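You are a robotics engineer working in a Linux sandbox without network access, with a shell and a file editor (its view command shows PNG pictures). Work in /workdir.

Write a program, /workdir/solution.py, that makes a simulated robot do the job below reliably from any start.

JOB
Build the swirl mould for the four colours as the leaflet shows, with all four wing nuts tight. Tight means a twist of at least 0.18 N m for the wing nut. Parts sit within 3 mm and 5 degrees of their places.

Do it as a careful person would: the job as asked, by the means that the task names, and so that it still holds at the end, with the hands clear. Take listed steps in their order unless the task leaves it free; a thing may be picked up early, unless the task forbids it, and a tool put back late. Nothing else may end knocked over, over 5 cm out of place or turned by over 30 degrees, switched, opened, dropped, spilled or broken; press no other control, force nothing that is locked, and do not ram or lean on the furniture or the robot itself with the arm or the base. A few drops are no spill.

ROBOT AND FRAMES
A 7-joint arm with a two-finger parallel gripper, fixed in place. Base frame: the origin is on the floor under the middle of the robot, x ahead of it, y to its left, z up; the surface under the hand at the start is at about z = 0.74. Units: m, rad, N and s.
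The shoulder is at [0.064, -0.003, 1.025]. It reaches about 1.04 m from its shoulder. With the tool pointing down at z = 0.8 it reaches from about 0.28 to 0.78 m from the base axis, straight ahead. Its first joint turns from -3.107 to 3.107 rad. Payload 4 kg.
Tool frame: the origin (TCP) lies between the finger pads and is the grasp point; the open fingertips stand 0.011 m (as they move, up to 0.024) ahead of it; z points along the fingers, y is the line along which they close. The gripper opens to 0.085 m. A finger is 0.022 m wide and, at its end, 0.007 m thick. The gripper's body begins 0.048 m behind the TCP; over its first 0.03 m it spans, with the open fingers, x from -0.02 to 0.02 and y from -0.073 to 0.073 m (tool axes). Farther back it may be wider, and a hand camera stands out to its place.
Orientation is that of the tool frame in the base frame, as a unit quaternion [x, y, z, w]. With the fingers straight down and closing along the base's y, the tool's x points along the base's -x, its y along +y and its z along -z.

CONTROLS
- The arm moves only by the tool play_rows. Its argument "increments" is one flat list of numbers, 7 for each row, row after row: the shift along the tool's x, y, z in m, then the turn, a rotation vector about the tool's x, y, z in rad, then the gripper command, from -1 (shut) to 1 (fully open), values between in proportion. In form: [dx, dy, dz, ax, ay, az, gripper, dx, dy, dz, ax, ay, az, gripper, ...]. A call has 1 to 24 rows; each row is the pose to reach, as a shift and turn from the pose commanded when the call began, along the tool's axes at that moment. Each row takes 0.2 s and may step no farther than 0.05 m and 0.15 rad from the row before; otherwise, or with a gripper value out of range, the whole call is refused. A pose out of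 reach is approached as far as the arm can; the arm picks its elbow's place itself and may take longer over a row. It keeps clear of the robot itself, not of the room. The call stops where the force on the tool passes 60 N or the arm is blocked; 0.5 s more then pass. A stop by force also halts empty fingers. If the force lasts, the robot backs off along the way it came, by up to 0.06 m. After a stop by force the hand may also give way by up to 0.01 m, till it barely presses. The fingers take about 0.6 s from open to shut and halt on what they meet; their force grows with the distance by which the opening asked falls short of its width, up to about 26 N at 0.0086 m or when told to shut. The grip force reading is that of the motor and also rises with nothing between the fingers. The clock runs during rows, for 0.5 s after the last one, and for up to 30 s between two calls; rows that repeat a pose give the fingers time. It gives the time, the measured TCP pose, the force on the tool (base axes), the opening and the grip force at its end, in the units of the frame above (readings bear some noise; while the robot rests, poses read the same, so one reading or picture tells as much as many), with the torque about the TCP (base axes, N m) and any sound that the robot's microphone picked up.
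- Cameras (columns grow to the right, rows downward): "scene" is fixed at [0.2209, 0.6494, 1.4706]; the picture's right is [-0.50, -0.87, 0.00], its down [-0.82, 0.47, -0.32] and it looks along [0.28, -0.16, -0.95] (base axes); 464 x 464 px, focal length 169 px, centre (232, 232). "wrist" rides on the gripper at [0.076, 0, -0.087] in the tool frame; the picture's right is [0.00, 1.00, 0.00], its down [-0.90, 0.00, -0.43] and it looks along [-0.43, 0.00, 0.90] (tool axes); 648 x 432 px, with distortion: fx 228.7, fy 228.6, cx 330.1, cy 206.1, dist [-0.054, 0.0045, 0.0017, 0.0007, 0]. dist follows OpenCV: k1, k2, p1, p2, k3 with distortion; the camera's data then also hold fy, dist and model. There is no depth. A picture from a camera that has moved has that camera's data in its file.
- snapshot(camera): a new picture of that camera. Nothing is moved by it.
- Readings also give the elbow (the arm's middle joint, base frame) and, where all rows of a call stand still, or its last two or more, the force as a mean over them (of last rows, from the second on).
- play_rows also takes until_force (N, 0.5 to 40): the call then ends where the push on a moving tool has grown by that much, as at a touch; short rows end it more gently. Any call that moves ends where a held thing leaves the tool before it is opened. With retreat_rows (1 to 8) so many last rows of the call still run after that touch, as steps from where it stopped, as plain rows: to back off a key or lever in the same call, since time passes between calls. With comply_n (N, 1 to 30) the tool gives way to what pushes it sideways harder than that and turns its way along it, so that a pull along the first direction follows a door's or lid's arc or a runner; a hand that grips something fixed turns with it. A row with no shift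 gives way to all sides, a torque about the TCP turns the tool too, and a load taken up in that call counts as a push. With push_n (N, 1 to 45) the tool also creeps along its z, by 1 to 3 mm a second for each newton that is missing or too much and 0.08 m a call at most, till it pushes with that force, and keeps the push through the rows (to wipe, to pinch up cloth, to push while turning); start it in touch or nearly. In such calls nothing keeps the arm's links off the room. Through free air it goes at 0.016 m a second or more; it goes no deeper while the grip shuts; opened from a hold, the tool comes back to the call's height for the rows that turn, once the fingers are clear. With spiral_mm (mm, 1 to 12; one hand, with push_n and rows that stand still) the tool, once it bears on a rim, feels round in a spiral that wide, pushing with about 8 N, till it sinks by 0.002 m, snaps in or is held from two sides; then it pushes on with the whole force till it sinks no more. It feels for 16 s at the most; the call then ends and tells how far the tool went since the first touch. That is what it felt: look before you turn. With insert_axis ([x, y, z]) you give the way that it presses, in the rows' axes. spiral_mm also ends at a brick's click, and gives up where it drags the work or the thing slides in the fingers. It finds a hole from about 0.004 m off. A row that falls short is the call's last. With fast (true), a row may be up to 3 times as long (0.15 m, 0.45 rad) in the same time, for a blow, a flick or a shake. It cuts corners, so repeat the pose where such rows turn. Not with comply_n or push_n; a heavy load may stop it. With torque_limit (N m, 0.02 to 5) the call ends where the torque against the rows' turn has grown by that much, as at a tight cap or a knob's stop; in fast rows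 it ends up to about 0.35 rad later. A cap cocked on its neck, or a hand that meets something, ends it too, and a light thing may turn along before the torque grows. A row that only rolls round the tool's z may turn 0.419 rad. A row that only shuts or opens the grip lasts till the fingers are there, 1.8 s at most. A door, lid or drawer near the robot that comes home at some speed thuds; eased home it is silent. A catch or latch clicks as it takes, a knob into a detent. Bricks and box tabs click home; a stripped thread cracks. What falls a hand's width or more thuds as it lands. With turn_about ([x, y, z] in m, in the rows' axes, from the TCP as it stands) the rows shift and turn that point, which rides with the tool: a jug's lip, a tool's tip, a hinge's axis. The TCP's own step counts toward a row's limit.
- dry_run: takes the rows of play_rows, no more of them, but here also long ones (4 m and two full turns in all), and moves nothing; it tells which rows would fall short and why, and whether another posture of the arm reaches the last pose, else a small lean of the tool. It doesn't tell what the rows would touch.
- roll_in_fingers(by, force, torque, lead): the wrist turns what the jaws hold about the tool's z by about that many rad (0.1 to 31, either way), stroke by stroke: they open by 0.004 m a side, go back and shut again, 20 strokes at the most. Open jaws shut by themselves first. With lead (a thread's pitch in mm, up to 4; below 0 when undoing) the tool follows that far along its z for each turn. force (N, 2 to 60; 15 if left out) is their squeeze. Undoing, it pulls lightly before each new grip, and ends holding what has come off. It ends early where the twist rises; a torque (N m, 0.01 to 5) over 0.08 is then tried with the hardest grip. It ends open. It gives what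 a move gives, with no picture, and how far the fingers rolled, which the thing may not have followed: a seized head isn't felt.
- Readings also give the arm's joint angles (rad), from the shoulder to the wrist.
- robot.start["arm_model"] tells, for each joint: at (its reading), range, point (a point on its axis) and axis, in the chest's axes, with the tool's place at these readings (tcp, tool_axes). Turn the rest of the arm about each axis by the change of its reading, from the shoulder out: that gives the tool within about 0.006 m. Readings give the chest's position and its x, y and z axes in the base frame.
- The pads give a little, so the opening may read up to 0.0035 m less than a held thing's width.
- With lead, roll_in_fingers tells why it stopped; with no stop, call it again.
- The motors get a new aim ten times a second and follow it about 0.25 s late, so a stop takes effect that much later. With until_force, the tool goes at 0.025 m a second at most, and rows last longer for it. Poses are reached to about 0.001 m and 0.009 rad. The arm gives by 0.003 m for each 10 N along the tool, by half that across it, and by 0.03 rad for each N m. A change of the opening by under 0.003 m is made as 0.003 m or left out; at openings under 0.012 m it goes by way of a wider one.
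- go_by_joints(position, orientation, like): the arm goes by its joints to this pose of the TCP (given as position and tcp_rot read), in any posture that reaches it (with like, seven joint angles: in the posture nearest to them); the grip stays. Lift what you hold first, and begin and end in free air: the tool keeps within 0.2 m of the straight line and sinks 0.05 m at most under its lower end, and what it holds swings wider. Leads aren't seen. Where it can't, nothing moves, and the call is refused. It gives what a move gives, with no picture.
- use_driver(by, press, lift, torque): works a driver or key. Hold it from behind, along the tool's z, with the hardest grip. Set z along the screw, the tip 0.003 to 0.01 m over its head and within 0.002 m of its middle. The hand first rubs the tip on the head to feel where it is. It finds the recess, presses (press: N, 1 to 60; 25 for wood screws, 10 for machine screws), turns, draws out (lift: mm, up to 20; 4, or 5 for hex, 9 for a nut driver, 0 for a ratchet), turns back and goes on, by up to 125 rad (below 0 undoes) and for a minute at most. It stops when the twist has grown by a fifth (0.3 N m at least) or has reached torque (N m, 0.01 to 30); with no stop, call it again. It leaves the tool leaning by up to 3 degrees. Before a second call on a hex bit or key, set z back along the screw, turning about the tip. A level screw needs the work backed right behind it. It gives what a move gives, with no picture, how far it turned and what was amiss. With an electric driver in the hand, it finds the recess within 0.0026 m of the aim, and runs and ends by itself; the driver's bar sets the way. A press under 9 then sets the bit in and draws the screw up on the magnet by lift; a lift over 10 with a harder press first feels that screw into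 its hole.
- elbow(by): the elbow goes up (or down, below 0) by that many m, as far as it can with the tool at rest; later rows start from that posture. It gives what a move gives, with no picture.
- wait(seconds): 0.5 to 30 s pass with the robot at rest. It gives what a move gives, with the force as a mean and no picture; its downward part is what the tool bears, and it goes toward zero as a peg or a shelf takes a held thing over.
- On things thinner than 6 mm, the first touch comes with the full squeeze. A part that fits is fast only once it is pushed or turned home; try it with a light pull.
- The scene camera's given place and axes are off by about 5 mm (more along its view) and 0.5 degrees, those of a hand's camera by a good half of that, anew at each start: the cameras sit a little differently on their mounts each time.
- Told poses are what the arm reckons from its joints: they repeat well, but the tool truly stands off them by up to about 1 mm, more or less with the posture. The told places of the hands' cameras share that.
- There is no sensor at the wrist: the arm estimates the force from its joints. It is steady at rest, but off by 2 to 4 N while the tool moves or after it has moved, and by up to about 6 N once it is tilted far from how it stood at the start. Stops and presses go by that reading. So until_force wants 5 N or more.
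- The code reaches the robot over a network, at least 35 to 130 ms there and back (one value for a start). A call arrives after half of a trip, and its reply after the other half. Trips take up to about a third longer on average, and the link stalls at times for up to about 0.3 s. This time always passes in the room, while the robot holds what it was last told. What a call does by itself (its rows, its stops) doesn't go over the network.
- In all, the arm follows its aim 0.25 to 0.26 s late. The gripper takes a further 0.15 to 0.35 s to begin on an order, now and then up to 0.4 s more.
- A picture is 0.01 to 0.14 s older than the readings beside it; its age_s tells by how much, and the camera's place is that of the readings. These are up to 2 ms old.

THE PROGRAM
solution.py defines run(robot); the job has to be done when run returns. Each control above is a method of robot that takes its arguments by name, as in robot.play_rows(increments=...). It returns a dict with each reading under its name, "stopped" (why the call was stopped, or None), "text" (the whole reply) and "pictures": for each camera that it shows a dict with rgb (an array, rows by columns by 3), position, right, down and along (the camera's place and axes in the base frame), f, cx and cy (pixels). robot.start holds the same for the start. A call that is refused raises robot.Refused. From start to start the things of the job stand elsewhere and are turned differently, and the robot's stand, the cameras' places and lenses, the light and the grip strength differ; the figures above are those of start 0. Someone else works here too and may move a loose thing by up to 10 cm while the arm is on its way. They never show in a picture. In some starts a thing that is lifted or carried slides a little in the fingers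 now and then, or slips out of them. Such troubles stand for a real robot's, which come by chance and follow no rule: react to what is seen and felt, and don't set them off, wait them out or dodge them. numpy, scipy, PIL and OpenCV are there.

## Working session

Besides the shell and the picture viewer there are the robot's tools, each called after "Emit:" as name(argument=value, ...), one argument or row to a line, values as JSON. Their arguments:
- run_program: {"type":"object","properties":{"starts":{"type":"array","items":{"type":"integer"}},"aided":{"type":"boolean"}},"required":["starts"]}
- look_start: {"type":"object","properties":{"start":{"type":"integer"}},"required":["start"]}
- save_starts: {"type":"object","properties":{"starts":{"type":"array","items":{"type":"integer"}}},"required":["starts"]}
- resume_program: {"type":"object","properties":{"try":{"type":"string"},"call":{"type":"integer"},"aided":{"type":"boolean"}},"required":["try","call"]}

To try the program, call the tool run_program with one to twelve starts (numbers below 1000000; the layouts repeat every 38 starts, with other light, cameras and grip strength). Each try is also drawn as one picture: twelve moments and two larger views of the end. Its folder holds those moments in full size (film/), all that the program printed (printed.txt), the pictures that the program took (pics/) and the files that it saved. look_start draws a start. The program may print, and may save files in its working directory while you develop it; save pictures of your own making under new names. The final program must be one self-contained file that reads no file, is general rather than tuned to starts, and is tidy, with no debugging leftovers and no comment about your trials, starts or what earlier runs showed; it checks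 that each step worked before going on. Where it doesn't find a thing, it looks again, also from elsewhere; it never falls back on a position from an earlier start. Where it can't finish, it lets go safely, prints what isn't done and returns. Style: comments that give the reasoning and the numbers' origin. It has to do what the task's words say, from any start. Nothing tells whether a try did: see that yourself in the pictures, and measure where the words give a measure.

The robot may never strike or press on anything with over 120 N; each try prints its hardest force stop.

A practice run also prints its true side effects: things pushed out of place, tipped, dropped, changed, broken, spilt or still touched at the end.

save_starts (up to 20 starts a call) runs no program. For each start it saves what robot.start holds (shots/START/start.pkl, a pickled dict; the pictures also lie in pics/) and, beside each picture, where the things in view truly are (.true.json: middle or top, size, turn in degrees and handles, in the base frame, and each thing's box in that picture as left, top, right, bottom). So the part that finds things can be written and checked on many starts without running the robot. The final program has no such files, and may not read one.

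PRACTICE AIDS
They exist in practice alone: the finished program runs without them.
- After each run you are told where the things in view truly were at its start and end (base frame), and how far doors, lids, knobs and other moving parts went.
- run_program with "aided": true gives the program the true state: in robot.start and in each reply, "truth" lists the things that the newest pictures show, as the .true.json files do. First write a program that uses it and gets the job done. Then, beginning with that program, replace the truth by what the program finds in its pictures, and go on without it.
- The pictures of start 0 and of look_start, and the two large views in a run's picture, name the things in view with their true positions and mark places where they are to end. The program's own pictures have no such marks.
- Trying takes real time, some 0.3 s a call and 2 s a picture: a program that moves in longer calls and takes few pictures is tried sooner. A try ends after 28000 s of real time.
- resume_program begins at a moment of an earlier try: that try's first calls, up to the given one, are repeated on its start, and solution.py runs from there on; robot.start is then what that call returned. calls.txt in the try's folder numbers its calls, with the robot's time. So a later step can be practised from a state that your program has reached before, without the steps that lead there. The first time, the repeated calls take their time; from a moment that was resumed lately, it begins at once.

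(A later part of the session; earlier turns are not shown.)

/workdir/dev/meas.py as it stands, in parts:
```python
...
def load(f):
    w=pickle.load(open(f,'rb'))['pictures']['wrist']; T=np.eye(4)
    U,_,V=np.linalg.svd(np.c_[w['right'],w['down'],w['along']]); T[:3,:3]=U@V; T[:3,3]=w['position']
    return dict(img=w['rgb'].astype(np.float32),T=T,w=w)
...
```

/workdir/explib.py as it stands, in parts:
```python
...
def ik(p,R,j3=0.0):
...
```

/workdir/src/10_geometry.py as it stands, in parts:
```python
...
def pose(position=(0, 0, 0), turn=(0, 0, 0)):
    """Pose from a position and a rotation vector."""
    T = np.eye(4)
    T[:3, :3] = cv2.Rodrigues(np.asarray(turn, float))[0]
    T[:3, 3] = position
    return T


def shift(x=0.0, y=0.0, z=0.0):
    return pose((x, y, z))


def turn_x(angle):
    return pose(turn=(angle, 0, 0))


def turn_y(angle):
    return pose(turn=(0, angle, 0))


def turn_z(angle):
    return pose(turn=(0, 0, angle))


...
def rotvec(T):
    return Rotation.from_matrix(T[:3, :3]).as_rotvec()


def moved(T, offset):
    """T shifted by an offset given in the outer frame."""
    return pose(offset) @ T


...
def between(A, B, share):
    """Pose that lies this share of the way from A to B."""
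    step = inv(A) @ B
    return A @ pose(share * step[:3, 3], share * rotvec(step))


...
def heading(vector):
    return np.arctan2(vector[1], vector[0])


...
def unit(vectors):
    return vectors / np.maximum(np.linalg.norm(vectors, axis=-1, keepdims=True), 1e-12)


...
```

View /workdir/v/a.png

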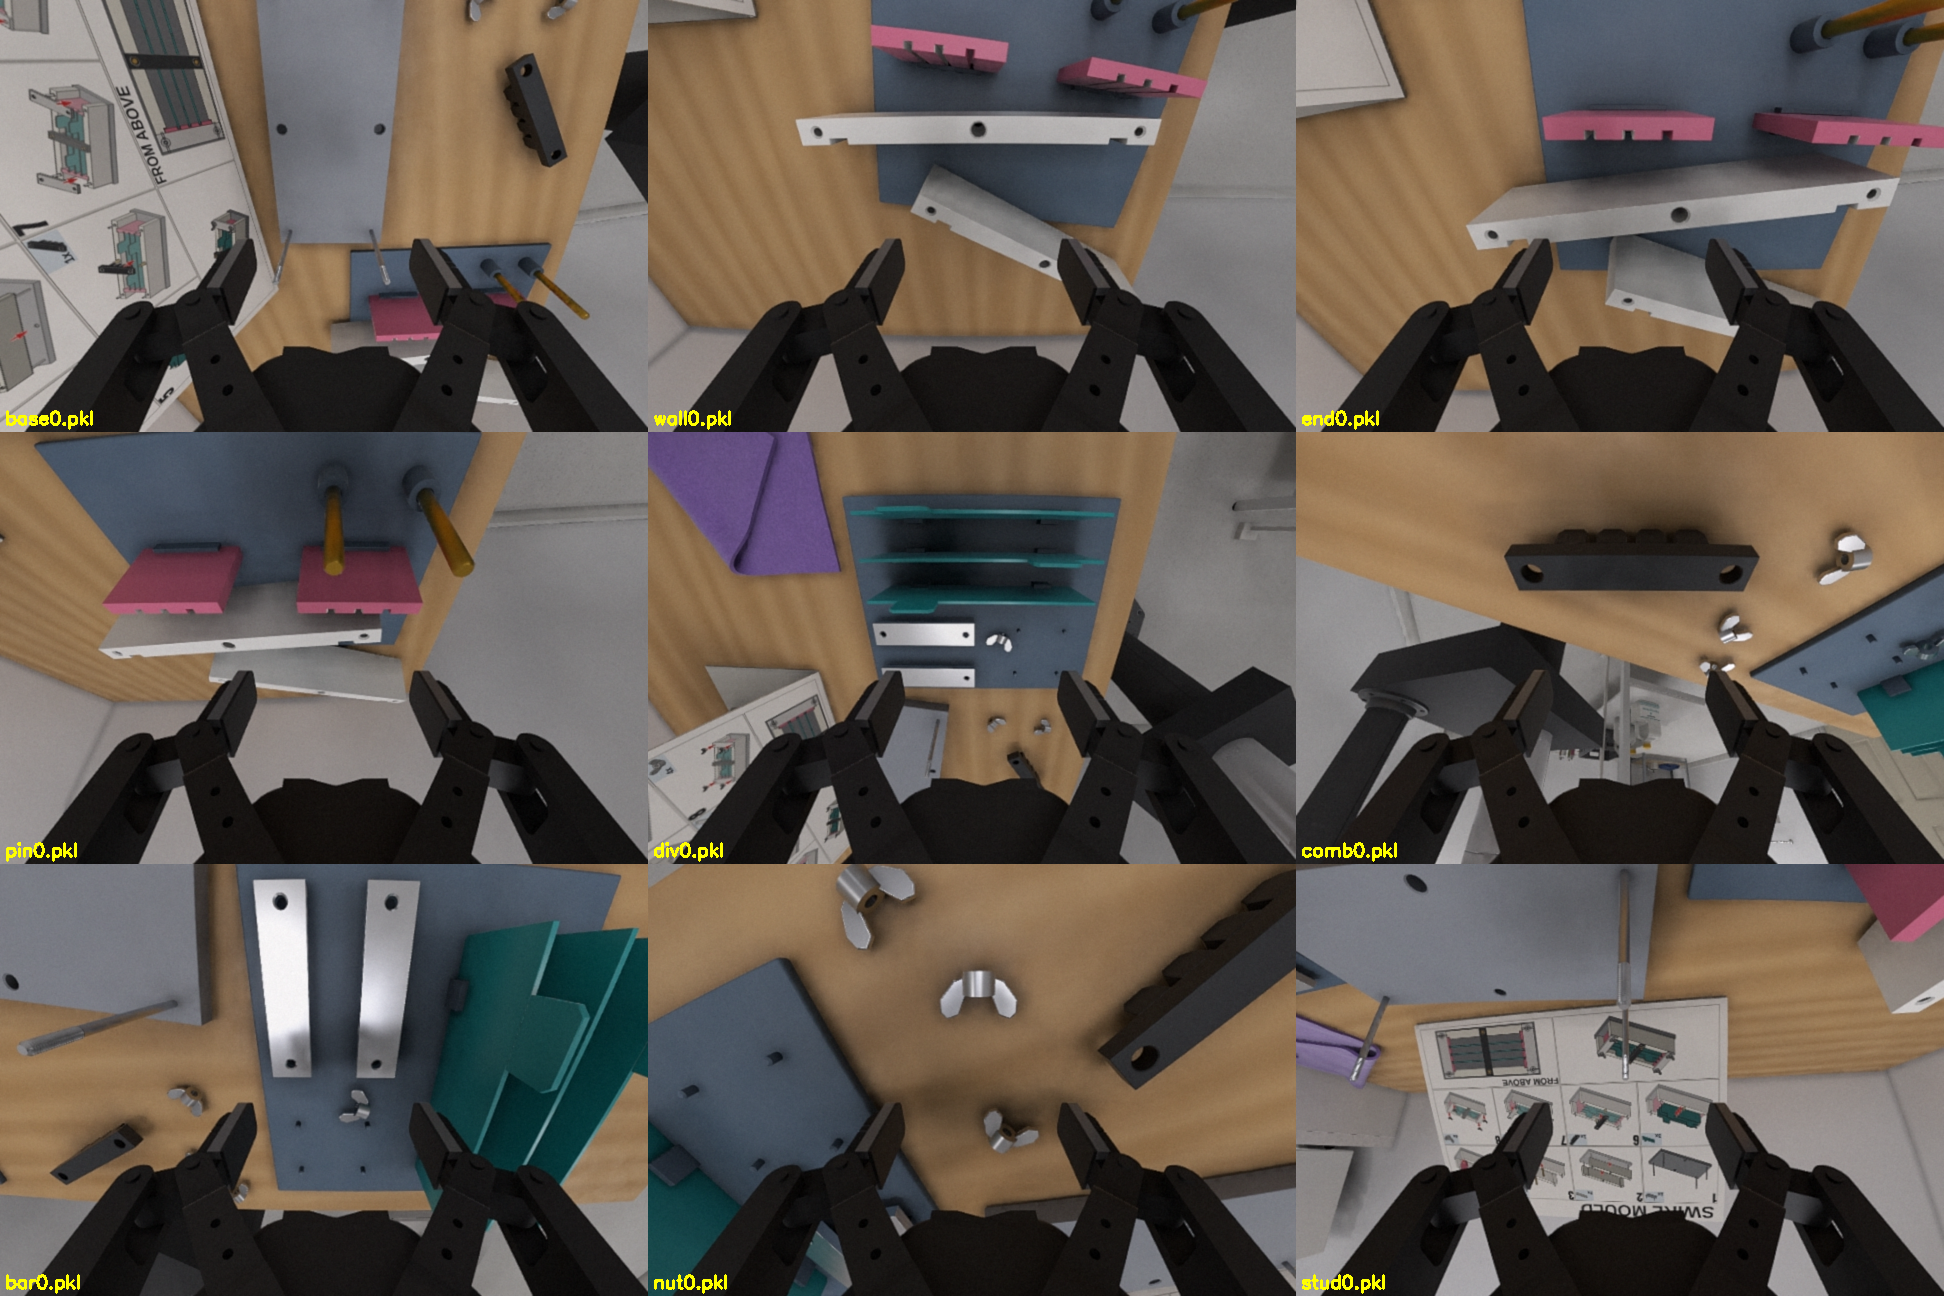

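View /workdir/v/b.png

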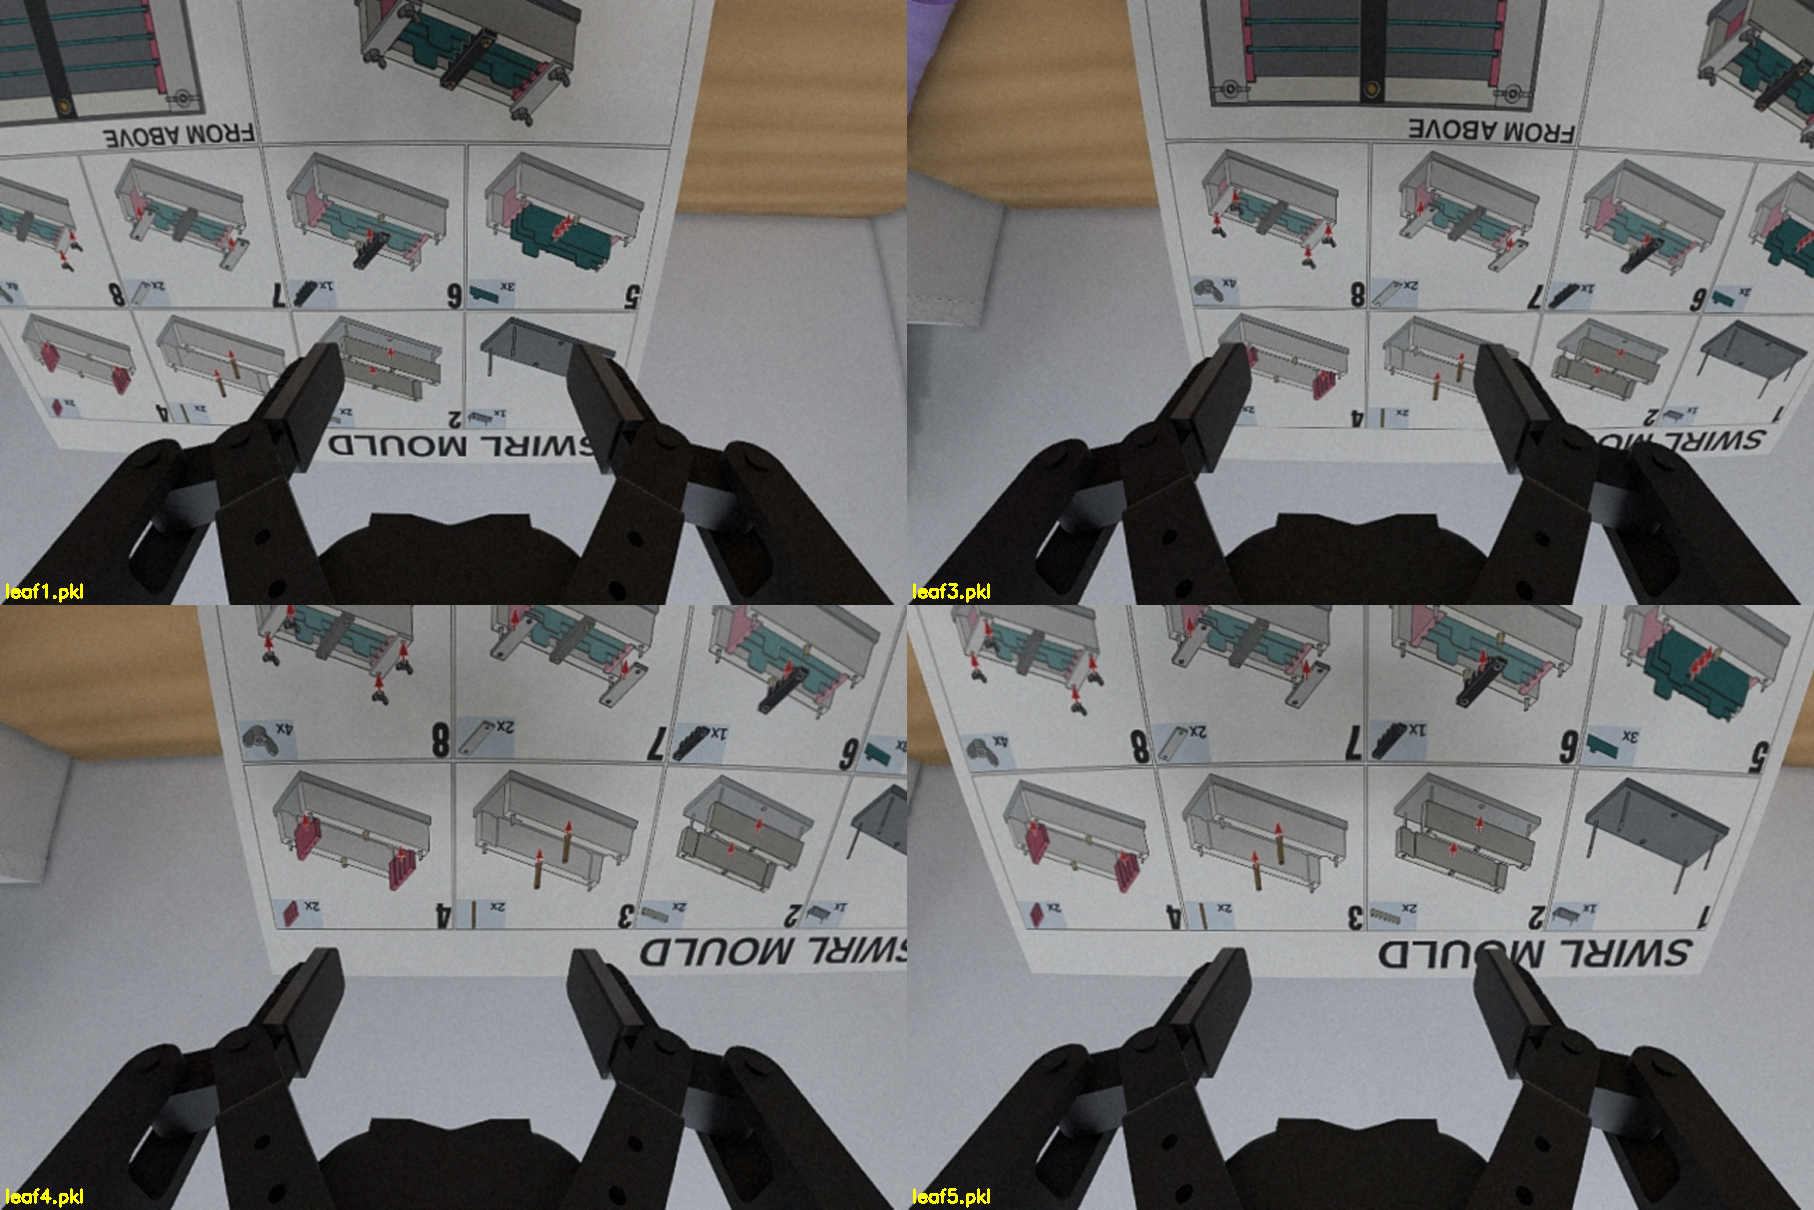

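```bash
cd /workdir; python -c "
import pickle,numpy as np,json
d=pickle.load(open('shots/0/start.pkl','rb'))
print({k:v for k,v in d.items() if k not in('pictures','text','arm_model')})
print(d['arm_model'])
print({k:v for k,v in d['pictures']['wrist'].items() if k!='rgb'})
for i in range(38):
    d=pickle.load(open(f'shots/{i}/start.pkl','rb'))
    m=d['arm_model']
    print(i,d['tcp_rot'],d['chest position'],np.round(d['joint angles'],2))
" | cut -c1-2500; cat runs/009_start11/calls.txt | head -5; cat dev/m4.py | head -60
```

```text
{'stopped': None, 'time_s': 0.0, 'position': [0.2911, 0.3322, 1.0473], 'tcp_rot': [0.0, 1.0, 0.0, 0.0], 'force': [0.0, 0.0, 0.0], 'ft_torque': [0.0, 0.0, 0.0], 'opening': 0.0851, 'finger_force': 0.0, 'joint angles': [0.897, 0.243, -0.08, 1.576, 0.021, 1.323, 2.161], 'elbow': [0.1269, 0.0749, 1.4332], 'chest position': [0.0, -0.0, 1.0246], 'chest axes': [[1.0, 0.0, 0.0], [0.0, 1.0, 0.0], [0.0, 0.0, 1.0]]}
{'at': [0.89762, 0.2419, -0.08029, 1.57673, 0.02007, 1.32331, 2.16037], 'range': [[-3.05433, 3.05433], [-2.19911, 2.19911], [-3.05433, 3.05433], [0.03491, 2.53073], [-3.05433, 3.05433], [-2.04204, 2.04204], [-3.05433, 3.05433]], 'point': [[0.06, 0.0, -0.1284], [0.0642, -0.0034, 0.0], [0.1006, 0.0321, 0.2043], [0.1267, 0.075, 0.4086], [0.234, 0.2465, 0.3578], [0.291, 0.3319, 0.3319], [0.291, 0.332, 0.1644]], 'axis': [[0.0, 0.0, 1.0], [-0.7818, 0.6235, 0.0], [-0.1494, -0.1873, -0.9709], [-0.8278, 0.5607, 0.0192], [-0.5399, -0.8055, 0.2446], [-0.8307, 0.5567, -0.0003], [-0.0006, -0.0002, 1.0]], 'slides': [False, False, False, False, False, False, False], 'tcp': [0.2911, 0.3321, 0.0224], 'tool_axes': [[-1.0, 0.0008, -0.0006], [0.0008, 1.0, 0.0002], [0.0006, 0.0002, -1.0]]}
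{'position': array([0.2145, 0.3316, 1.1332]), 'right': array([-0.001 ,  1.    ,  0.0015]), 'down': array([9.016e-01, 3.000e-04, 4.327e-01]), 'along': array([ 0.4327,  0.0017, -0.9016]), 'f': 228.7, 'cx': 330.1, 'cy': 206.1, 'fy': 228.6, 'dist': array([-0.054 ,  0.0045,  0.0017,  0.0007,  0.    ]), 'model': 'radial', 'age_s': 0.111}
0 [0.0, 1.0, 0.0, 0.0] [0.0, -0.0, 1.0246] [ 0.9   0.24 -0.08  1.58  0.02  1.32  2.16]
1 [0.0, 1.0, 0.0, 0.0] [-0.0001, -0.0, 1.0248] [ 1.19  0.3  -0.01  1.41  0.    1.43  1.94]
2 [-0.001, 1.0, 0.0, 0.0] [-0.0, 0.0, 1.0247] [ 0.67  0.68  1.41  1.66 -0.68  1.4  -2.31]
3 [0.0, 1.0, 0.0, 0.0] [0.0001, -0.0, 1.025] [ 1.44  0.38 -0.06  1.53  0.03  1.24  1.64]
4 [0.0, 1.0, 0.0, 0.0] [0.0001, 0.0, 1.0247] [ 0.89  0.36 -0.1   1.52  0.04  1.27  2.14]
5 [0.0, 1.0, 0.0, 0.0] [0.0, 0.0001, 1.0248] [-0.48  0.46  0.34  1.28 -0.15  1.42 -2.33]
6 [0.0, 1.0, 0.0, 0.0] [0.0, -0.0, 1.0245] [ 0.04  0.29 -0.6   1.51  0.16  1.39  2.49]
7 [0.0, 1.0, 0.0, 0.0] [-0.0001, -0.0001, 1.0248] [ 0.42  0.48 -0.28  1.35  0.13  1.33  2.44]
8 [0.002, 1.0, 0.002, -0.001] [0.0, 0.0002, 1.0249] [ 1.1   0.3   0.1   1.4  -0.03  1.45  2.14]
9 [0.0, 1.0, 0.0, 0.0] [0.0001, -0.0, 1.0247] [ 1.67  0.32  0.    1.4  -0.    1.43  1.48]
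10 [0.0, 1.0, 0.001, 0.0] [-0.0, 0.0, 1.0246] [ 0.28  0.5  -0.38  1.38  0.18  1.3   2.47]
11 [0.0, 1.0, 0.0, 0.0] [0.0001, 0.0001, 1.0248] [ 0.04  0.28 -0.58  1.49  0.16  1.41  2.51]
12 [0.0, 1.0, 0.001, 0.0] [0.0001, -0.0001, 1.0248] [ 0.85  0.33  0.02  1.62 -0.    1.19  2.31]
13 [0.0, 1.0, -0.002, 0.001] [0.0, 0.0001, 1.0247] [-0.14  0.34 -0.78  1.67  0.25  1.24  2.44]
14 [0.001, 1.0, 0.001, 0.002] [-0.0, -0.0002, 1.0248] [-0.6   0.75 -1.61  1.59  0.75  1.58  2.12]
15 [0.003, 1.0, 0.001, 0.0] [-0.0, -0.0, 1.0249] [ 0.76  0.25 -0.06  1.46  0.01  1.42  2.32]
16 [0.0, 1.0, 0.0, 0.0] [-0.0001, -0.0, 1.0248] [ 1.6   0.37 -0.02  1.4   0.01  1.37  1.51]
17 [0.0, 1.0, 0.0, 0.0] [-0.0001, 0.0001, 1.0248] [ 0.78  0.29 -0.05  1.62  0.01  1.23  2.31]
18 [0.001, 1.0, 0.0, 0.0] [-0.0001, 0.0, 1.0248] [ 0.98  0.28 -0.08  1.46  0.02  1.4   2.07]
19 [0.0, 1.0, -0.001, 0.0] [0.0001, 0.0, 1.0248] [ 0.26  0.43  0.81  1.44 -0.31  1.4  -2.59]
20 [0.0, 1.0, 0.001, 0.0] [0.0001, 0.0001, 1.0245] [ 0.91  0.3  -0.05  1.68  0.02  1.16  2.17]
21 [0.0, 1.0, 0.001, 0.0] [-0.0, 0.0, 1.0248] [-0.42  0.62 -0.94  1.39  0.5   1.38  2.62]
22 [0.0, 1.0, 0.0, 0.0] [-0.0, -0.0001, 1.0247] [ 0.41  0.48 -0.27  1.36  0.13  1.32  2.46]
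23 [0.0, 1.0, 0.001, 0.0] [0.0001, -0.0, 1.0249] [1.13 0.33 0.   1.52 0.   1.3  2.01]
24 [0.0, 1.0, 0.0, 0.0] [-0.0, -0.0, 1.0247] [ 0.59  0.32 -0.17  1.66  0.06  1.16  2.37]
25 [0.001, 1.0, 0.0, 0.0] [-0.0, -0.0, 1.0248] [-0.36  0.3  -1.    1.56  0.25  1.43  2.48]
26 [0.0, 1.0, 0.0, 0.0] [0.0001, 0.0001, 1.0249] [ 1.05  0.29 -0.06  1.44  0.02  1.41  2.03]
27 [0.001, 1.0, 0.0, 0.0] [-0.0, -0.0001, 1.0248] [-0.68  0.56 -1.46  1.45  0.56  1.61  2.4 ]
28 [0.0, 1.0, 0.0, 0.0] [-0.0, -0.0, 1.0247] [-0.77  0.47 -1.47  1.58  0.47  1.52  2.43]
29 [0.0, 1.0, 0.0, 0.0] [-0.0002, -0.0001, 1.0247] [-0.27  0.34 -0.76  1.64  0.25  1.26  2.61]
30 [0.0, 1.0, 0.0, 0.0] [-0.0, 0.0001, 1.0249] [-0.66  0.44 -1.12  1.59  0.4   1.37  2.64]
31 [0.0, 1.0, 0.0, 0.0] [-0.0001, -0.0002, 1.0247] [ 1.34  0.29 -0.06  1.45  0.02  1.4   1.74]
32 [0.0, 1.0, 0.0, 0.001] [0.0001, 0.0001, 1.0248] [ 1.2   0.28  0.07  1.38 -0.02  1.48  2.01]
33 [0.001, 1.0, 0.0, 0.0] [-0.0002, 0.0, 1.0248] [ 0.31  0.48 -0.37  1.3   0.17  1.4   2.47]
34 [0.001, 1.0, 0.0, 0.001] [0.0001, -0.0, 1.0248] [-0.53  0.44 -1.11  1.61  0.41  1.34  2.5 ]
35 [0.0, 1.0, 0.001, 0.0] [-0.0001, 0.0, 1.025] [ 0.82  0.26  0.    1.52 -0.    1.36  2.33]
36 [0.001, 1.0, -0.001, 0.001] [-0.0, -0.0001, 1.0248] [-0.77  0.65 -1.58  1.45  0.65  1.67  2.41]
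37 [0.0, 1.0, 0.0, 0.001] [0.0, -0.0001, 1.0247] [-0.36  0.4  -1.    1.53  0.34  1.4   2.48]
1 6.7 s go_by_joints
2 7.4 s play_rows
3 7.5 s snapshot
4 9.3 s play_rows
5 9.4 s snapshot
exec(open('/workdir/dev/m2.py').read().split("if __name__")[0])
ims=[]
for k,g in ((0,1),(1,1),(1,0),(1,-0.5),(1,-1)):
    w=pickle.load(open(f'runs/009_start11/grip{k}_{g}.pkl','rb'))['pictures']['scene']; w['dist']=[0]*5; w['fy']=w['f']
    o=pickle.load(open(f'runs/009_start11/pose{k}_{g}.pkl','rb'))
    T=np.eye(4); T[:3,:3]=np.c_[w['right'],w['down'],w['along']]; T[:3,3]=w['position']; v=dict(img=w['rgb'].astype(np.float32),T=T,w=w)
    H=pose(o['position'],Rotation.from_quat(o['tcp_rot']).as_rotvec())
    P=H@turn_x(-np.pi/2) if k==0 else H@turn_z(np.pi/2)@turn_x(-np.pi/2)
    xr,yr=((-0.07,0.13) if k==0 else (-0.09,0.09)),(-0.04,0.22)
    ims.append(grid(cv2.convertScaleAbs(ortho(v,np.eye(4),P,xr,yr,0.00045),alpha=1.6),xr,yr,0.00045,0.02))
sheet(ims,'v/a.png',5)
```

```bash
cd /workdir; cat > src/00_head.py <<'EOF'
"""Builds the swirl mould as its leaflet shows."""

import itertools
from collections import namedtuple

import cv2
import numpy as np
from scipy.spatial.transform import Rotation


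EOF
cat > src/20_arm.py <<'EOF'
# ---------------------------------------------------------------------------
# The arm: what it can reach, and the calls that move it.
# ---------------------------------------------------------------------------

# From the arm model: where the first two axes cross, then the lengths up to the TCP.
SHOULDER = np.array([0.06, 0.0, 1.025])
UPPER_ARM, FOREARM, HAND = 0.4208, 0.3143, 0.3095
# The joints' ranges, drawn in so that plans keep off the stops and off a straight elbow or wrist.
JOINT_LOW = np.array([-2.9, -1.0, -2.9, 0.38, -2.6, 0.2, -2.95])
JOINT_HIGH = np.array([2.9, 2.1, 2.9, 2.45, 2.6, 1.98, 2.95])
WIDEST = 0.085
MOST_ROWS = 24
ROW_SHIFT, ROW_TURN = 0.045, 0.14  # a little under what one row may step
AIM_SHIFT, AIM_TURN = 0.6 * MM, 0.35 * DEG  # the arm rounds its aim by up to this much


def joints(T):
    """Joint angles that reach the tool pose with the elbow straight up, or None."""
    wrist = T[:3, 3] - HAND * T[:3, 2] - SHOULDER
    bend = (wrist @ wrist - UPPER_ARM**2 - FOREARM**2) / (2 * UPPER_ARM * FOREARM)
    if abs(bend) > 1:
        return None
    elbow = np.arccos(bend)
    swing = heading(wrist)
    pitch = np.arctan2(np.hypot(*wrist[:2]), wrist[2]) - np.arctan2(FOREARM * np.sin(elbow), UPPER_ARM + FOREARM * bend)
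    rest = inv(turn_z(swing) @ turn_y(pitch + elbow)) @ T
    angles = np.array([swing, pitch, 0.0, elbow, np.arctan2(-rest[1, 2], rest[0, 2]),
                       np.arccos(np.clip(rest[2, 2], -1, 1)), np.arctan2(rest[2, 1], rest[2, 0])])
    return angles if np.all((JOINT_LOW < angles) & (angles < JOINT_HIGH)) else None


def to_polar(T):
    """A tool pose as azimuth, radius, height, roll and two tilts, all about the first joint's axis.

    The roll is close to the last joint's angle: 0 with the camera on the far side. So a straight
    line in these numbers neither crosses that joint's stop nor cuts in towards the robot.
    """
    out = T[:3, 3] - SHOULDER
    local = turn_z(-heading(out)) @ T
    tilt = unit(np.cross(-UP, local[:3, 2])) * np.arccos(np.clip(-local[2, 2], -1, 1))
    roll = heading((pose(turn=-tilt) @ local)[:3, 0])
    return np.array([heading(out), np.hypot(*out[:2]), T[2, 3], roll, *tilt[:2]])


def from_polar(azimuth, radius, height, roll, tilt_x=0.0, tilt_y=0.0):
    return (shift(*SHOULDER[:2]) @ turn_z(azimuth) @ pose((radius, 0, height), (tilt_x, tilt_y, 0))
            @ turn_z(roll) @ turn_x(np.pi))


def eased(count):
    """Shares of a move for its rows: it starts and ends gently, and peaks at 1.3 times the mean speed."""
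    even = np.arange(1, count + 1) / count
    return even - 0.3 * np.sin(2 * np.pi * even) / (2 * np.pi)


def straight(A, B, step=ROW_SHIFT):
    """Rows along the straight line from A to B."""
    far, angle = gap(A, B)
    return [between(A, B, share) for share in eased(int(1.3 * max(far / step, angle / ROW_TURN)) + 1)]


def swept(A, B):
    """Rows from A to B along an arc about the robot."""
    a, b = to_polar(A), to_polar(B)
    span = np.abs(b - a)
    far = np.linalg.norm([span[0] * max(a[1], b[1]), span[1], span[2]])
    tilt = np.linalg.norm(span[4:]) + span[0] * max(np.linalg.norm(a[4:]), np.linalg.norm(b[4:]))
    angle = abs(b[0] + b[3] - a[0] - a[3]) + tilt
    return [from_polar(*(a + share * (b - a))) for share in eased(int(1.3 * max(far / ROW_SHIFT, angle / ROW_TURN)) + 1)]


class Arm:
    """Keeps track of the measured pose and of the commanded one, from which all rows count."""

    def __init__(self, robot):
        self.robot = robot
        self.jaws = WIDEST
        self.read(robot.start)
        self.aim = self.tcp

    def read(self, reply):
        self.reply = reply
        self.tcp = pose(reply["position"], Rotation.from_quat(reply["tcp_rot"]).as_rotvec())
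        self.opening = reply["opening"]
        self.force = np.array(reply["force"])

    def call(self, control, **arguments):
        """Runs a control that leaves the arm at a pose of its own choosing."""
        self.read(control(**arguments))
        self.aim = self.tcp
        return self.reply["stopped"]

    def play(self, poses, jaws=None, **options):
        """Goes through the poses. Returns why the arm stopped early, or None."""
        if jaws is not None:
            self.jaws = float(np.clip(jaws, 0, WIDEST))
        for first in range(0, len(poses), MOST_ROWS):
            batch = poses[first:first + MOST_ROWS]
            steps = [inv(self.aim) @ T for T in batch]
            rows = [[*step[:3, 3], *rotvec(step), 2 * self.jaws / WIDEST - 1] for step in steps]
            stopped = self.call(self.robot.play_rows, increments=np.ravel(rows).tolist(), **options)
            if stopped:
                return stopped
            self.aim = batch[-1]
        return None

    def sync(self):
        """In free air the command lies within the rounding of the measured pose; this draws the record to it."""
        offset = np.clip(self.aim[:3, 3] - self.tcp[:3, 3], -AIM_SHIFT, AIM_SHIFT)
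        turn = np.clip(rotvec(inv(self.tcp) @ self.aim), -AIM_TURN, AIM_TURN)
        self.aim = moved(self.tcp @ pose(turn=turn), offset)

    def go(self, target, jaws=None, step=ROW_SHIFT, **options):
        return self.play(straight(self.aim, target, step), jaws, **options)

    def set_jaws(self, jaws):
        """The fingers start up to 0.75 s late and take 0.6 s, hence the repeated rows."""
        return self.play([self.aim] * 5, jaws)


EOF
cat > build.sh <<'EOF'
#!/bin/bash
# build.sh            -> the final program
# build.sh dev/x.py   -> library + a development main
cd /workdir
if [ -z "$1" ]; then cat src/*.py > solution.py; else cat $(ls src/*.py | grep -v 90_) "$1" > solution.py; fi
cat src/*.py > lib.py
python -c "import ast;ast.parse(open('solution.py').read())" && wc -l solution.py
EOF
chmod +x build.sh
cat > dev/collect.py <<'EOF'
import pickle
def run(robot):
    arm=Arm(robot); data=[]; truth={}
    def add(o):
        tr=o.get('truth',[])
        if isinstance(tr,dict): tr=tr['things']
        for t in tr: truth[(t['name'],tuple(t['centre']))]=t
    def snap(tag):
        o=robot.snapshot(camera='wrist'); add(o)
        data.append(dict(tag=tag,pic=o['pictures']['wrist'],reply={k:v for k,v in arm.reply.items() if k not in('pictures','truth')}))
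    def to(T,jaws=None):
        s=arm.play(swept(arm.aim,T),jaws); e=gap(arm.tcp,T); arm.sync()
        print(np.round(to_polar(T),2),s,np.round(e,4),np.round(arm.reply['joint angles'],2),None if joints(T) is None else np.round(joints(T),2),arm.force)
    add(robot.start)
    base=[t for t in truth.values() if t['name']=='mould base'][0]['centre']
    az=heading(np.array(base)-SHOULDER)
    for k in range(-4,5):
        if abs(k)==4 and 0: continue
        to(from_polar(round(az/DEG/45)*45*DEG+k*17*DEG,0.55,1.08,np.pi/2)); snap('survey')
    r=min(0.62,np.hypot(base[0]-0.06,base[1]))
    for roll,j in ((100,0.085),(0,0.05),(-100,0.02)):
        to(from_polar(az,r,0.97,roll*DEG),j); snap('cal')
    pickle.dump(dict(data=data,truth=list(truth.values()),start={k:v for k,v in robot.start.items() if k!='truth'}),open('survey.pkl','wb'))
EOF
./build.sh dev/collect.py; python -c "
from lib import *
import explib
T=from_polar(0.5,0.5,0.9,1.0,0.2,-0.3); print(to_polar(T),joints(T),explib.ik(T[:3,3],T[:3,:3]))
T=from_polar(0.5,0.5,0.9,-2.0,-0.4,0.1); print(to_polar(T),joints(T),explib.ik(T[:3,3],T[:3,:3]))
"
```

```text
245 solution.py
[ 0.5  0.5  0.9  1.   0.2 -0.3] [ 0.35303429  0.45121746  0.          1.86891144 -0.43673347  0.59353236
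  1.48325402] [ 0.35303429  0.45121746  0.          1.86891144 -0.43673347  0.59353236
  1.48325402]
[ 0.5  0.5  0.9 -2.  -0.4  0.1] [ 0.72320605  0.70808566  0.          1.40080934  0.38622133  1.25110369
 -2.38646051] [ 0.72320605  0.70808566  0.          1.40080934  0.38622133  1.25110369
 -2.38646051]
```

Emit:
run_program(
  starts=[0,1,2,3,4,5,6,7,8,9,10,11],
  aided=true,
)

```text
start 0: the program ran to its end; ended at 31 s after 24 calls; force stops 0; side effects: none; picture: runs/010_start0/film.png
truly, at the start (base frame, m): mould base middle [0.511, 0.451, 0.796], turned 126.0 degrees; brass pin middle [0.161, 0.432, 0.798], turned -52.0 degrees; brass pin middle [0.208, 0.469, 0.798], turned -52.0 degrees; long mould wall middle [0.077, 0.659, 0.782], turned 15.0 degrees; long mould wall middle [0.215, 0.617, 0.783], turned 45.0 degrees; slotted mould end middle [0.155, 0.504, 0.783], turned 38.0 degrees; slotted mould end middle [0.273, 0.596, 0.783], turned 38.0 degrees; divider middle [0.642, 0.13, 0.796], turned 45.0 degrees; divider middle [0.669, 0.103, 0.796], turned -135.0 degrees; divider middle [0.696, 0.076, 0.796], turned 45.0 degrees; spacer comb middle [0.342, 0.305, 0.754], turned 164.0 degrees; clamp bar middle [0.605, 0.266, 0.76], turned -45.0 degrees; clamp bar middle [0.651, 0.22, 0.76], turned -45.0 degrees; wing nut middle [0.391, 0.164, 0.747], turned 158.0 degrees; wing nut middle [0.574, 0.161, 0.755], turned -156.0 degrees; wing nut middle [0.404, 0.219, 0.747], turned 117.0 degrees
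truly, at the end (base frame, m): mould base middle [0.511, 0.451, 0.796], turned 126.0 degrees; brass pin middle [0.161, 0.432, 0.798], turned -52.0 degrees; brass pin middle [0.208, 0.469, 0.798], turned -52.0 degrees; long mould wall middle [0.077, 0.659, 0.782], turned 15.0 degrees; long mould wall middle [0.215, 0.617, 0.783], turned 45.0 degrees; slotted mould end middle [0.155, 0.504, 0.783], turned 38.0 degrees; slotted mould end middle [0.273, 0.596, 0.783], turned 38.0 degrees; divider middle [0.642, 0.13, 0.796], turned 45.0 degrees; divider middle [0.669, 0.103, 0.796], turned -135.0 degrees; divider middle [0.696, 0.076, 0.796], turned 45.0 degrees; spacer comb middle [0.342, 0.305, 0.754], turned 164.0 degrees; clamp bar middle [0.605, 0.266, 0.76], turned -45.0 degrees; clamp bar middle [0.651, 0.22, 0.76], turned -45.0 degrees; wing nut middle [0.391, 0.164, 0.747], turned 158.0 degrees; wing nut middle [0.404, 0.219, 0.747], turned 117.0 degrees; wing nut middle [0.466, 0.27, 0.747], turned -92.0 degrees
[-0.4   0.55  1.08  1.57 -0.   -0.  ] None [0.0014 0.0053] [-0.16  0.61  0.54  0.95 -0.3   1.64  1.77] [-0.4   0.6   0.    0.92  0.    1.62  1.57] [-0.7 -0.1  0.5]
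[-0.1   0.55  1.08  1.57 -0.   -0.  ] None [0.0009 0.0024] [ 0.1   0.61  0.47  0.93 -0.26  1.65  1.73] [-0.1   0.6   0.    0.92  0.    1.62  1.57] [-3.2  0.4  1.8]
[ 0.19  0.55  1.08  1.57 -0.   -0.  ] None [0.0007 0.003 ] [ 0.35  0.6   0.35  0.93 -0.2   1.64  1.69] [0.19 0.6  0.   0.92 0.   1.62 1.57] [-2.   0.1 -0.4]
[ 0.49  0.55  1.08  1.57 -0.   -0.  ] None [0.0006 0.0064] [ 0.62  0.6   0.28  0.93 -0.16  1.63  1.66] [0.49 0.6  0.   0.92 0.   1.62 1.57] [-2.6  1.4  0.8]
[ 0.79  0.55  1.08  1.57 -0.   -0.  ] None [0.0006 0.005 ] [ 0.88  0.6   0.21  0.93 -0.11  1.63  1.64] [0.79 0.6  0.   0.92 0.   1.62 1.57] [-2.3 -0.4  1.9]
[ 1.08  0.55  1.08  1.57 -0.   -0.  ] None [0.0008 0.0045] [ 1.14  0.6   0.14  0.92 -0.07  1.63  1.62] [1.08 0.6  0.   0.92 0.   1.62 1.57] [-1.5  0.5  1.6]
[ 1.38  0.55  1.08  1.57 -0.   -0.  ] None [0.001  0.0078] [ 1.39  0.6   0.02  0.92 -0.01  1.62  1.57] [1.38 0.6  0.   0.92 0.   1.62 1.57] [-1.6  0.7  0.5]
[ 1.68  0.55  1.08  1.57 -0.   -0.  ] None [0.001  0.0066] [ 1.65  0.6  -0.06  0.92  0.04  1.63  1.55] [1.68 0.6  0.   0.92 0.   1.62 1.57] [-2.3 -0.6  2.2]
[ 1.97  0.55  1.08  1.57 -0.   -0.  ] None [0.0012 0.0045] [ 1.78  0.63 -0.45  0.92  0.26  1.63  1.42] [1.97 0.6  0.   0.92 0.   1.62 1.57] [-0.8  1.4  1.7]
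[ 0.79  0.62  0.97  1.75  0.   -0.  ] None [0.0004 0.0059] [ 0.7   0.83 -0.21  0.85  0.15  1.47  1.67] [ 0.79  0.82  0.    0.86 -0.    1.47  1.75] [-1.5  0.3  0.8]
[ 0.79  0.62  0.97 -0.   -0.    0.  ] None [0.0005 0.004 ] [ 0.83  0.82  0.13  0.86 -0.1   1.47  0.05] [ 0.79  0.82  0.    0.86  0.    1.47 -0.  ] [-3.2  0.1  1.2]
[ 0.79  0.62  0.97 -1.75  0.    0.  ] None [0.0004 0.0047] [ 0.97  0.84  0.5   0.87 -0.37  1.5  -1.55] [ 0.79  0.82  0.    0.86 -0.    1.47 -1.75] [-2.6 -0.4  0.2]

start 1: the program ran to its end; ended at 33 s after 25 calls; force stops 0; side effects: none; picture: runs/010_start1/film.png
truly, at the start (base frame, m): mould base middle [0.504, 0.521, 0.796], turned -40.0 degrees; brass pin middle [0.191, 0.493, 0.798], turned -44.0 degrees; brass pin middle [0.233, 0.536, 0.798], turned -44.0 degrees; long mould wall middle [0.07, 0.76, 0.78], turned -93.0 degrees; long mould wall middle [0.182, 0.662, 0.783], turned 46.0 degrees; slotted mould end middle [0.176, 0.563, 0.783], turned 46.0 degrees; slotted mould end middle [0.281, 0.67, 0.783], turned 46.0 degrees; divider middle [0.642, 0.201, 0.796], turned 45.0 degrees; divider middle [0.669, 0.174, 0.796], turned -135.0 degrees; divider middle [0.696, 0.147, 0.796], turned 45.0 degrees; spacer comb middle [0.32, 0.625, 0.762], turned 46.0 degrees; clamp bar middle [0.605, 0.336, 0.76], turned -45.0 degrees; clamp bar middle [0.651, 0.29, 0.76], turned -45.0 degrees; wing nut middle [0.393, 0.229, 0.747], turned 34.0 degrees; wing nut middle [0.586, 0.221, 0.755], turned 174.0 degrees; wing nut middle [0.351, 0.492, 0.747], turned 133.0 degrees
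truly, at the end (base frame, m): mould base middle [0.504, 0.521, 0.796], turned -40.0 degrees; brass pin middle [0.191, 0.493, 0.798], turned -44.0 degrees; long mould wall middle [0.07, 0.76, 0.78], turned -93.0 degrees; long mould wall middle [0.182, 0.662, 0.783], turned 46.0 degrees; slotted mould end middle [0.176, 0.563, 0.783], turned 46.0 degrees; slotted mould end middle [0.281, 0.67, 0.783], turned 46.0 degrees; divider middle [0.642, 0.201, 0.796], turned 45.0 degrees; divider middle [0.669, 0.174, 0.796], turned -135.0 degrees; divider middle [0.696, 0.147, 0.796], turned 45.0 degrees; spacer comb middle [0.32, 0.625, 0.762], turned 46.0 degrees; clamp bar middle [0.605, 0.336, 0.76], turned -45.0 degrees; clamp bar middle [0.651, 0.29, 0.76], turned -45.0 degrees; wing nut middle [0.393, 0.229, 0.747], turned 34.0 degrees; wing nut middle [0.586, 0.221, 0.755], turned 174.0 degrees; wing nut middle [0.351, 0.492, 0.747], turned 133.0 degrees; wing nut middle [0.345, 0.299, 0.747], turned -20.0 degrees
[-0.4   0.55  1.08  1.57 -0.   -0.  ] None [0.0006 0.0063] [-0.14  0.62  0.6   0.94 -0.34  1.66  1.78] [-0.4   0.6   0.    0.92  0.    1.62  1.57] [0.  0.5 0.4]
[-0.1   0.55  1.08  1.57 -0.   -0.  ] None [0.0003 0.0035] [ 0.13  0.62  0.53  0.94 -0.29  1.65  1.76] [-0.1   0.6   0.    0.92  0.    1.62  1.57] [ 1.5 -0.5 -0.2]
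[ 0.19  0.55  1.08  1.57 -0.   -0.  ] None [0.0007 0.0067] [ 0.39  0.61  0.45  0.93 -0.25  1.65  1.72] [0.19 0.6  0.   0.92 0.   1.62 1.57] [0.8 0.3 0.2]
[ 0.49  0.55  1.08  1.57 -0.   -0.  ] None [0.0007 0.005 ] [ 0.65  0.61  0.37  0.93 -0.2   1.64  1.69] [0.49 0.6  0.   0.92 0.   1.62 1.57] [ 1.1 -0.9 -0.1]
[ 0.79  0.55  1.08  1.57 -0.   -0.  ] None [0.0004 0.0055] [ 0.92  0.6   0.29  0.93 -0.16  1.63  1.67] [0.79 0.6  0.   0.92 0.   1.62 1.57] [ 0.1 -0.9 -0.3]
[ 1.08  0.55  1.08  1.57 -0.   -0.  ] None [0.0006 0.0061] [ 1.18  0.6   0.22  0.93 -0.12  1.63  1.64] [1.08 0.6  0.   0.92 0.   1.62 1.57] [ 0.5 -0.7 -0.6]
[ 1.38  0.55  1.08  1.57 -0.   -0.  ] None [0.0007 0.0063] [ 1.44  0.6   0.13  0.92 -0.07  1.63  1.62] [1.38 0.6  0.   0.92 0.   1.62 1.57] [-0.7 -0.2 -0.2]
[ 1.68  0.55  1.08  1.57 -0.   -0.  ] None [0.001  0.0063] [ 1.7   0.6   0.05  0.92 -0.02  1.63  1.58] [1.68 0.6  0.   0.92 0.   1.62 1.57] [ 1.2 -0.1 -1.3]
[ 1.97  0.55  1.08  1.57 -0.   -0.  ] None [0.0006 0.0051] [ 1.77  0.63 -0.45  0.92  0.26  1.64  1.42] [1.97 0.6  0.   0.92 0.   1.62 1.57] [ 2.1 -0.2 -0.6]
[ 0.87  0.62  0.97  1.75  0.   -0.  ] None [0.0007 0.0022] [ 0.78  0.83 -0.22  0.85  0.16  1.47  1.66] [ 0.87  0.82  0.    0.86 -0.    1.47  1.75] [-0.3 -0.4 -0.4]
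[ 0.87  0.62  0.97  0.   -0.    0.  ] None [0.0008 0.0023] [ 0.91  0.82  0.11  0.86 -0.08  1.47  0.05] [ 0.87  0.82  0.    0.86  0.    1.47 -0.  ] [-0.1 -0.3 -1.5]
[ 0.87  0.62  0.97 -1.75  0.    0.  ] None [0.0006 0.0057] [ 1.04  0.83  0.48  0.88 -0.35  1.49 -1.57] [ 0.87  0.82  0.    0.86 -0.    1.47 -1.75] [ 0.4 -0.8  0. ]

start 2: the program ran to its end; ended at 36 s after 25 calls; force stops 0; side effects: none; picture: runs/010_start2/film.png
truly, at the start (base frame, m): mould base middle [0.473, 0.371, 0.796], turned -40.0 degrees; long mould wall middle [0.112, 0.64, 0.782], turned -154.0 degrees; long mould wall middle [0.149, 0.529, 0.783], turned 48.0 degrees; slotted mould end middle [0.147, 0.43, 0.783], turned 48.0 degrees; slotted mould end middle [0.247, 0.541, 0.783], turned 48.0 degrees; divider middle [0.642, 0.059, 0.796], turned 45.0 degrees; divider middle [0.669, 0.032, 0.796], turned -135.0 degrees; divider middle [0.696, 0.006, 0.796], turned 45.0 degrees; spacer comb middle [0.29, 0.46, 0.762], turned -137.0 degrees; clamp bar middle [0.605, 0.195, 0.76], turned -45.0 degrees; clamp bar middle [0.651, 0.149, 0.76], turned -45.0 degrees; wing nut middle [0.417, 0.114, 0.747], turned 71.0 degrees; wing nut middle [0.566, 0.064, 0.758], turned -50.0 degrees; wing nut middle [0.442, 0.177, 0.747], turned -167.0 degrees; wing nut middle [0.563, -0.087, 0.747], turned 169.0 degrees; divider board middle [0.623, 0.078, 0.753], turned -45.0 degrees
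truly, at the end (base frame, m): mould base middle [0.473, 0.371, 0.796], turned -40.0 degrees; brass pin middle [0.164, 0.36, 0.798], turned -42.0 degrees; brass pin middle [0.205, 0.404, 0.798], turned -42.0 degrees; long mould wall middle [0.112, 0.64, 0.782], turned -154.0 degrees; long mould wall middle [0.149, 0.529, 0.783], turned 48.0 degrees; slotted mould end middle [0.147, 0.43, 0.783], turned 48.0 degrees; slotted mould end middle [0.247, 0.541, 0.783], turned 48.0 degrees; divider middle [0.642, 0.059, 0.796], turned 45.0 degrees; divider middle [0.669, 0.032, 0.796], turned -135.0 degrees; divider middle [0.696, 0.006, 0.796], turned 45.0 degrees; spacer comb middle [0.29, 0.46, 0.762], turned -137.0 degrees; clamp bar middle [0.605, 0.195, 0.76], turned -45.0 degrees; wing nut middle [0.417, 0.114, 0.747], turned 71.0 degrees; wing nut middle [0.442, 0.177, 0.747], turned -167.0 degrees; swirl mould leaflet middle [0.654, 0.471, 0.873], turned -43.0 degrees; divider board middle [0.623, 0.078, 0.753], turned -45.0 degrees
[-0.4   0.55  1.08  1.57 -0.   -0.  ] None [0.0006 0.0026] [-0.26  0.6   0.32  0.93 -0.18  1.63  1.68] [-0.4   0.6   0.    0.92  0.    1.62  1.57] [-0.5 -0.3  2.7]
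[-0.1   0.55  1.08  1.57 -0.   -0.  ] None [0.0005 0.0015] [-0.01  0.59  0.21  0.93 -0.12  1.63  1.65] [-0.1   0.6   0.    0.92  0.    1.62  1.57] [-0.5  0.9  2.4]
[ 0.19  0.55  1.08  1.57 -0.   -0.  ] None [0.0003 0.0029] [ 0.26  0.59  0.14  0.93 -0.08  1.62  1.62] [0.19 0.6  0.   0.92 0.   1.62 1.57] [0.3 0.9 2.5]
[ 0.49  0.55  1.08  1.57 -0.   -0.  ] None [0.0008 0.0039] [ 0.51  0.6   0.04  0.92 -0.02  1.63  1.58] [0.49 0.6  0.   0.92 0.   1.62 1.57] [0.2 1.5 1.5]
[ 0.79  0.55  1.08  1.57 -0.   -0.  ] None [0.0009 0.0054] [ 0.77  0.6  -0.03  0.92  0.02  1.63  1.56] [0.79 0.6  0.   0.92 0.   1.62 1.57] [ 0.3 -0.1  2.8]
[ 1.08  0.55  1.08  1.57 -0.   -0.  ] None [0.0003 0.0061] [ 1.02  0.6  -0.13  0.92  0.08  1.63  1.52] [1.08 0.6  0.   0.92 0.   1.62 1.57] [-0.4  0.9  2.5]
[ 1.38  0.55  1.08  1.57 -0.   -0.  ] None [0.0004 0.0051] [ 1.29  0.61 -0.2   0.92  0.11  1.63  1.5 ] [1.38 0.6  0.   0.92 0.   1.62 1.57] [0.3 0.3 2.6]
[ 1.68  0.55  1.08  1.57 -0.   -0.  ] None [0.0004 0.0057] [ 1.56  0.61 -0.25  0.91  0.15  1.63  1.48] [1.68 0.6  0.   0.92 0.   1.62 1.57] [-1.5  0.8  2.4]
[ 1.97  0.55  1.08  1.57 -0.   -0.  ] None [0.0005 0.0073] [ 1.78  0.64 -0.44  0.91  0.26  1.65  1.42] [1.97 0.6  0.   0.92 0.   1.62 1.57] [-0.2  0.7  0.8]
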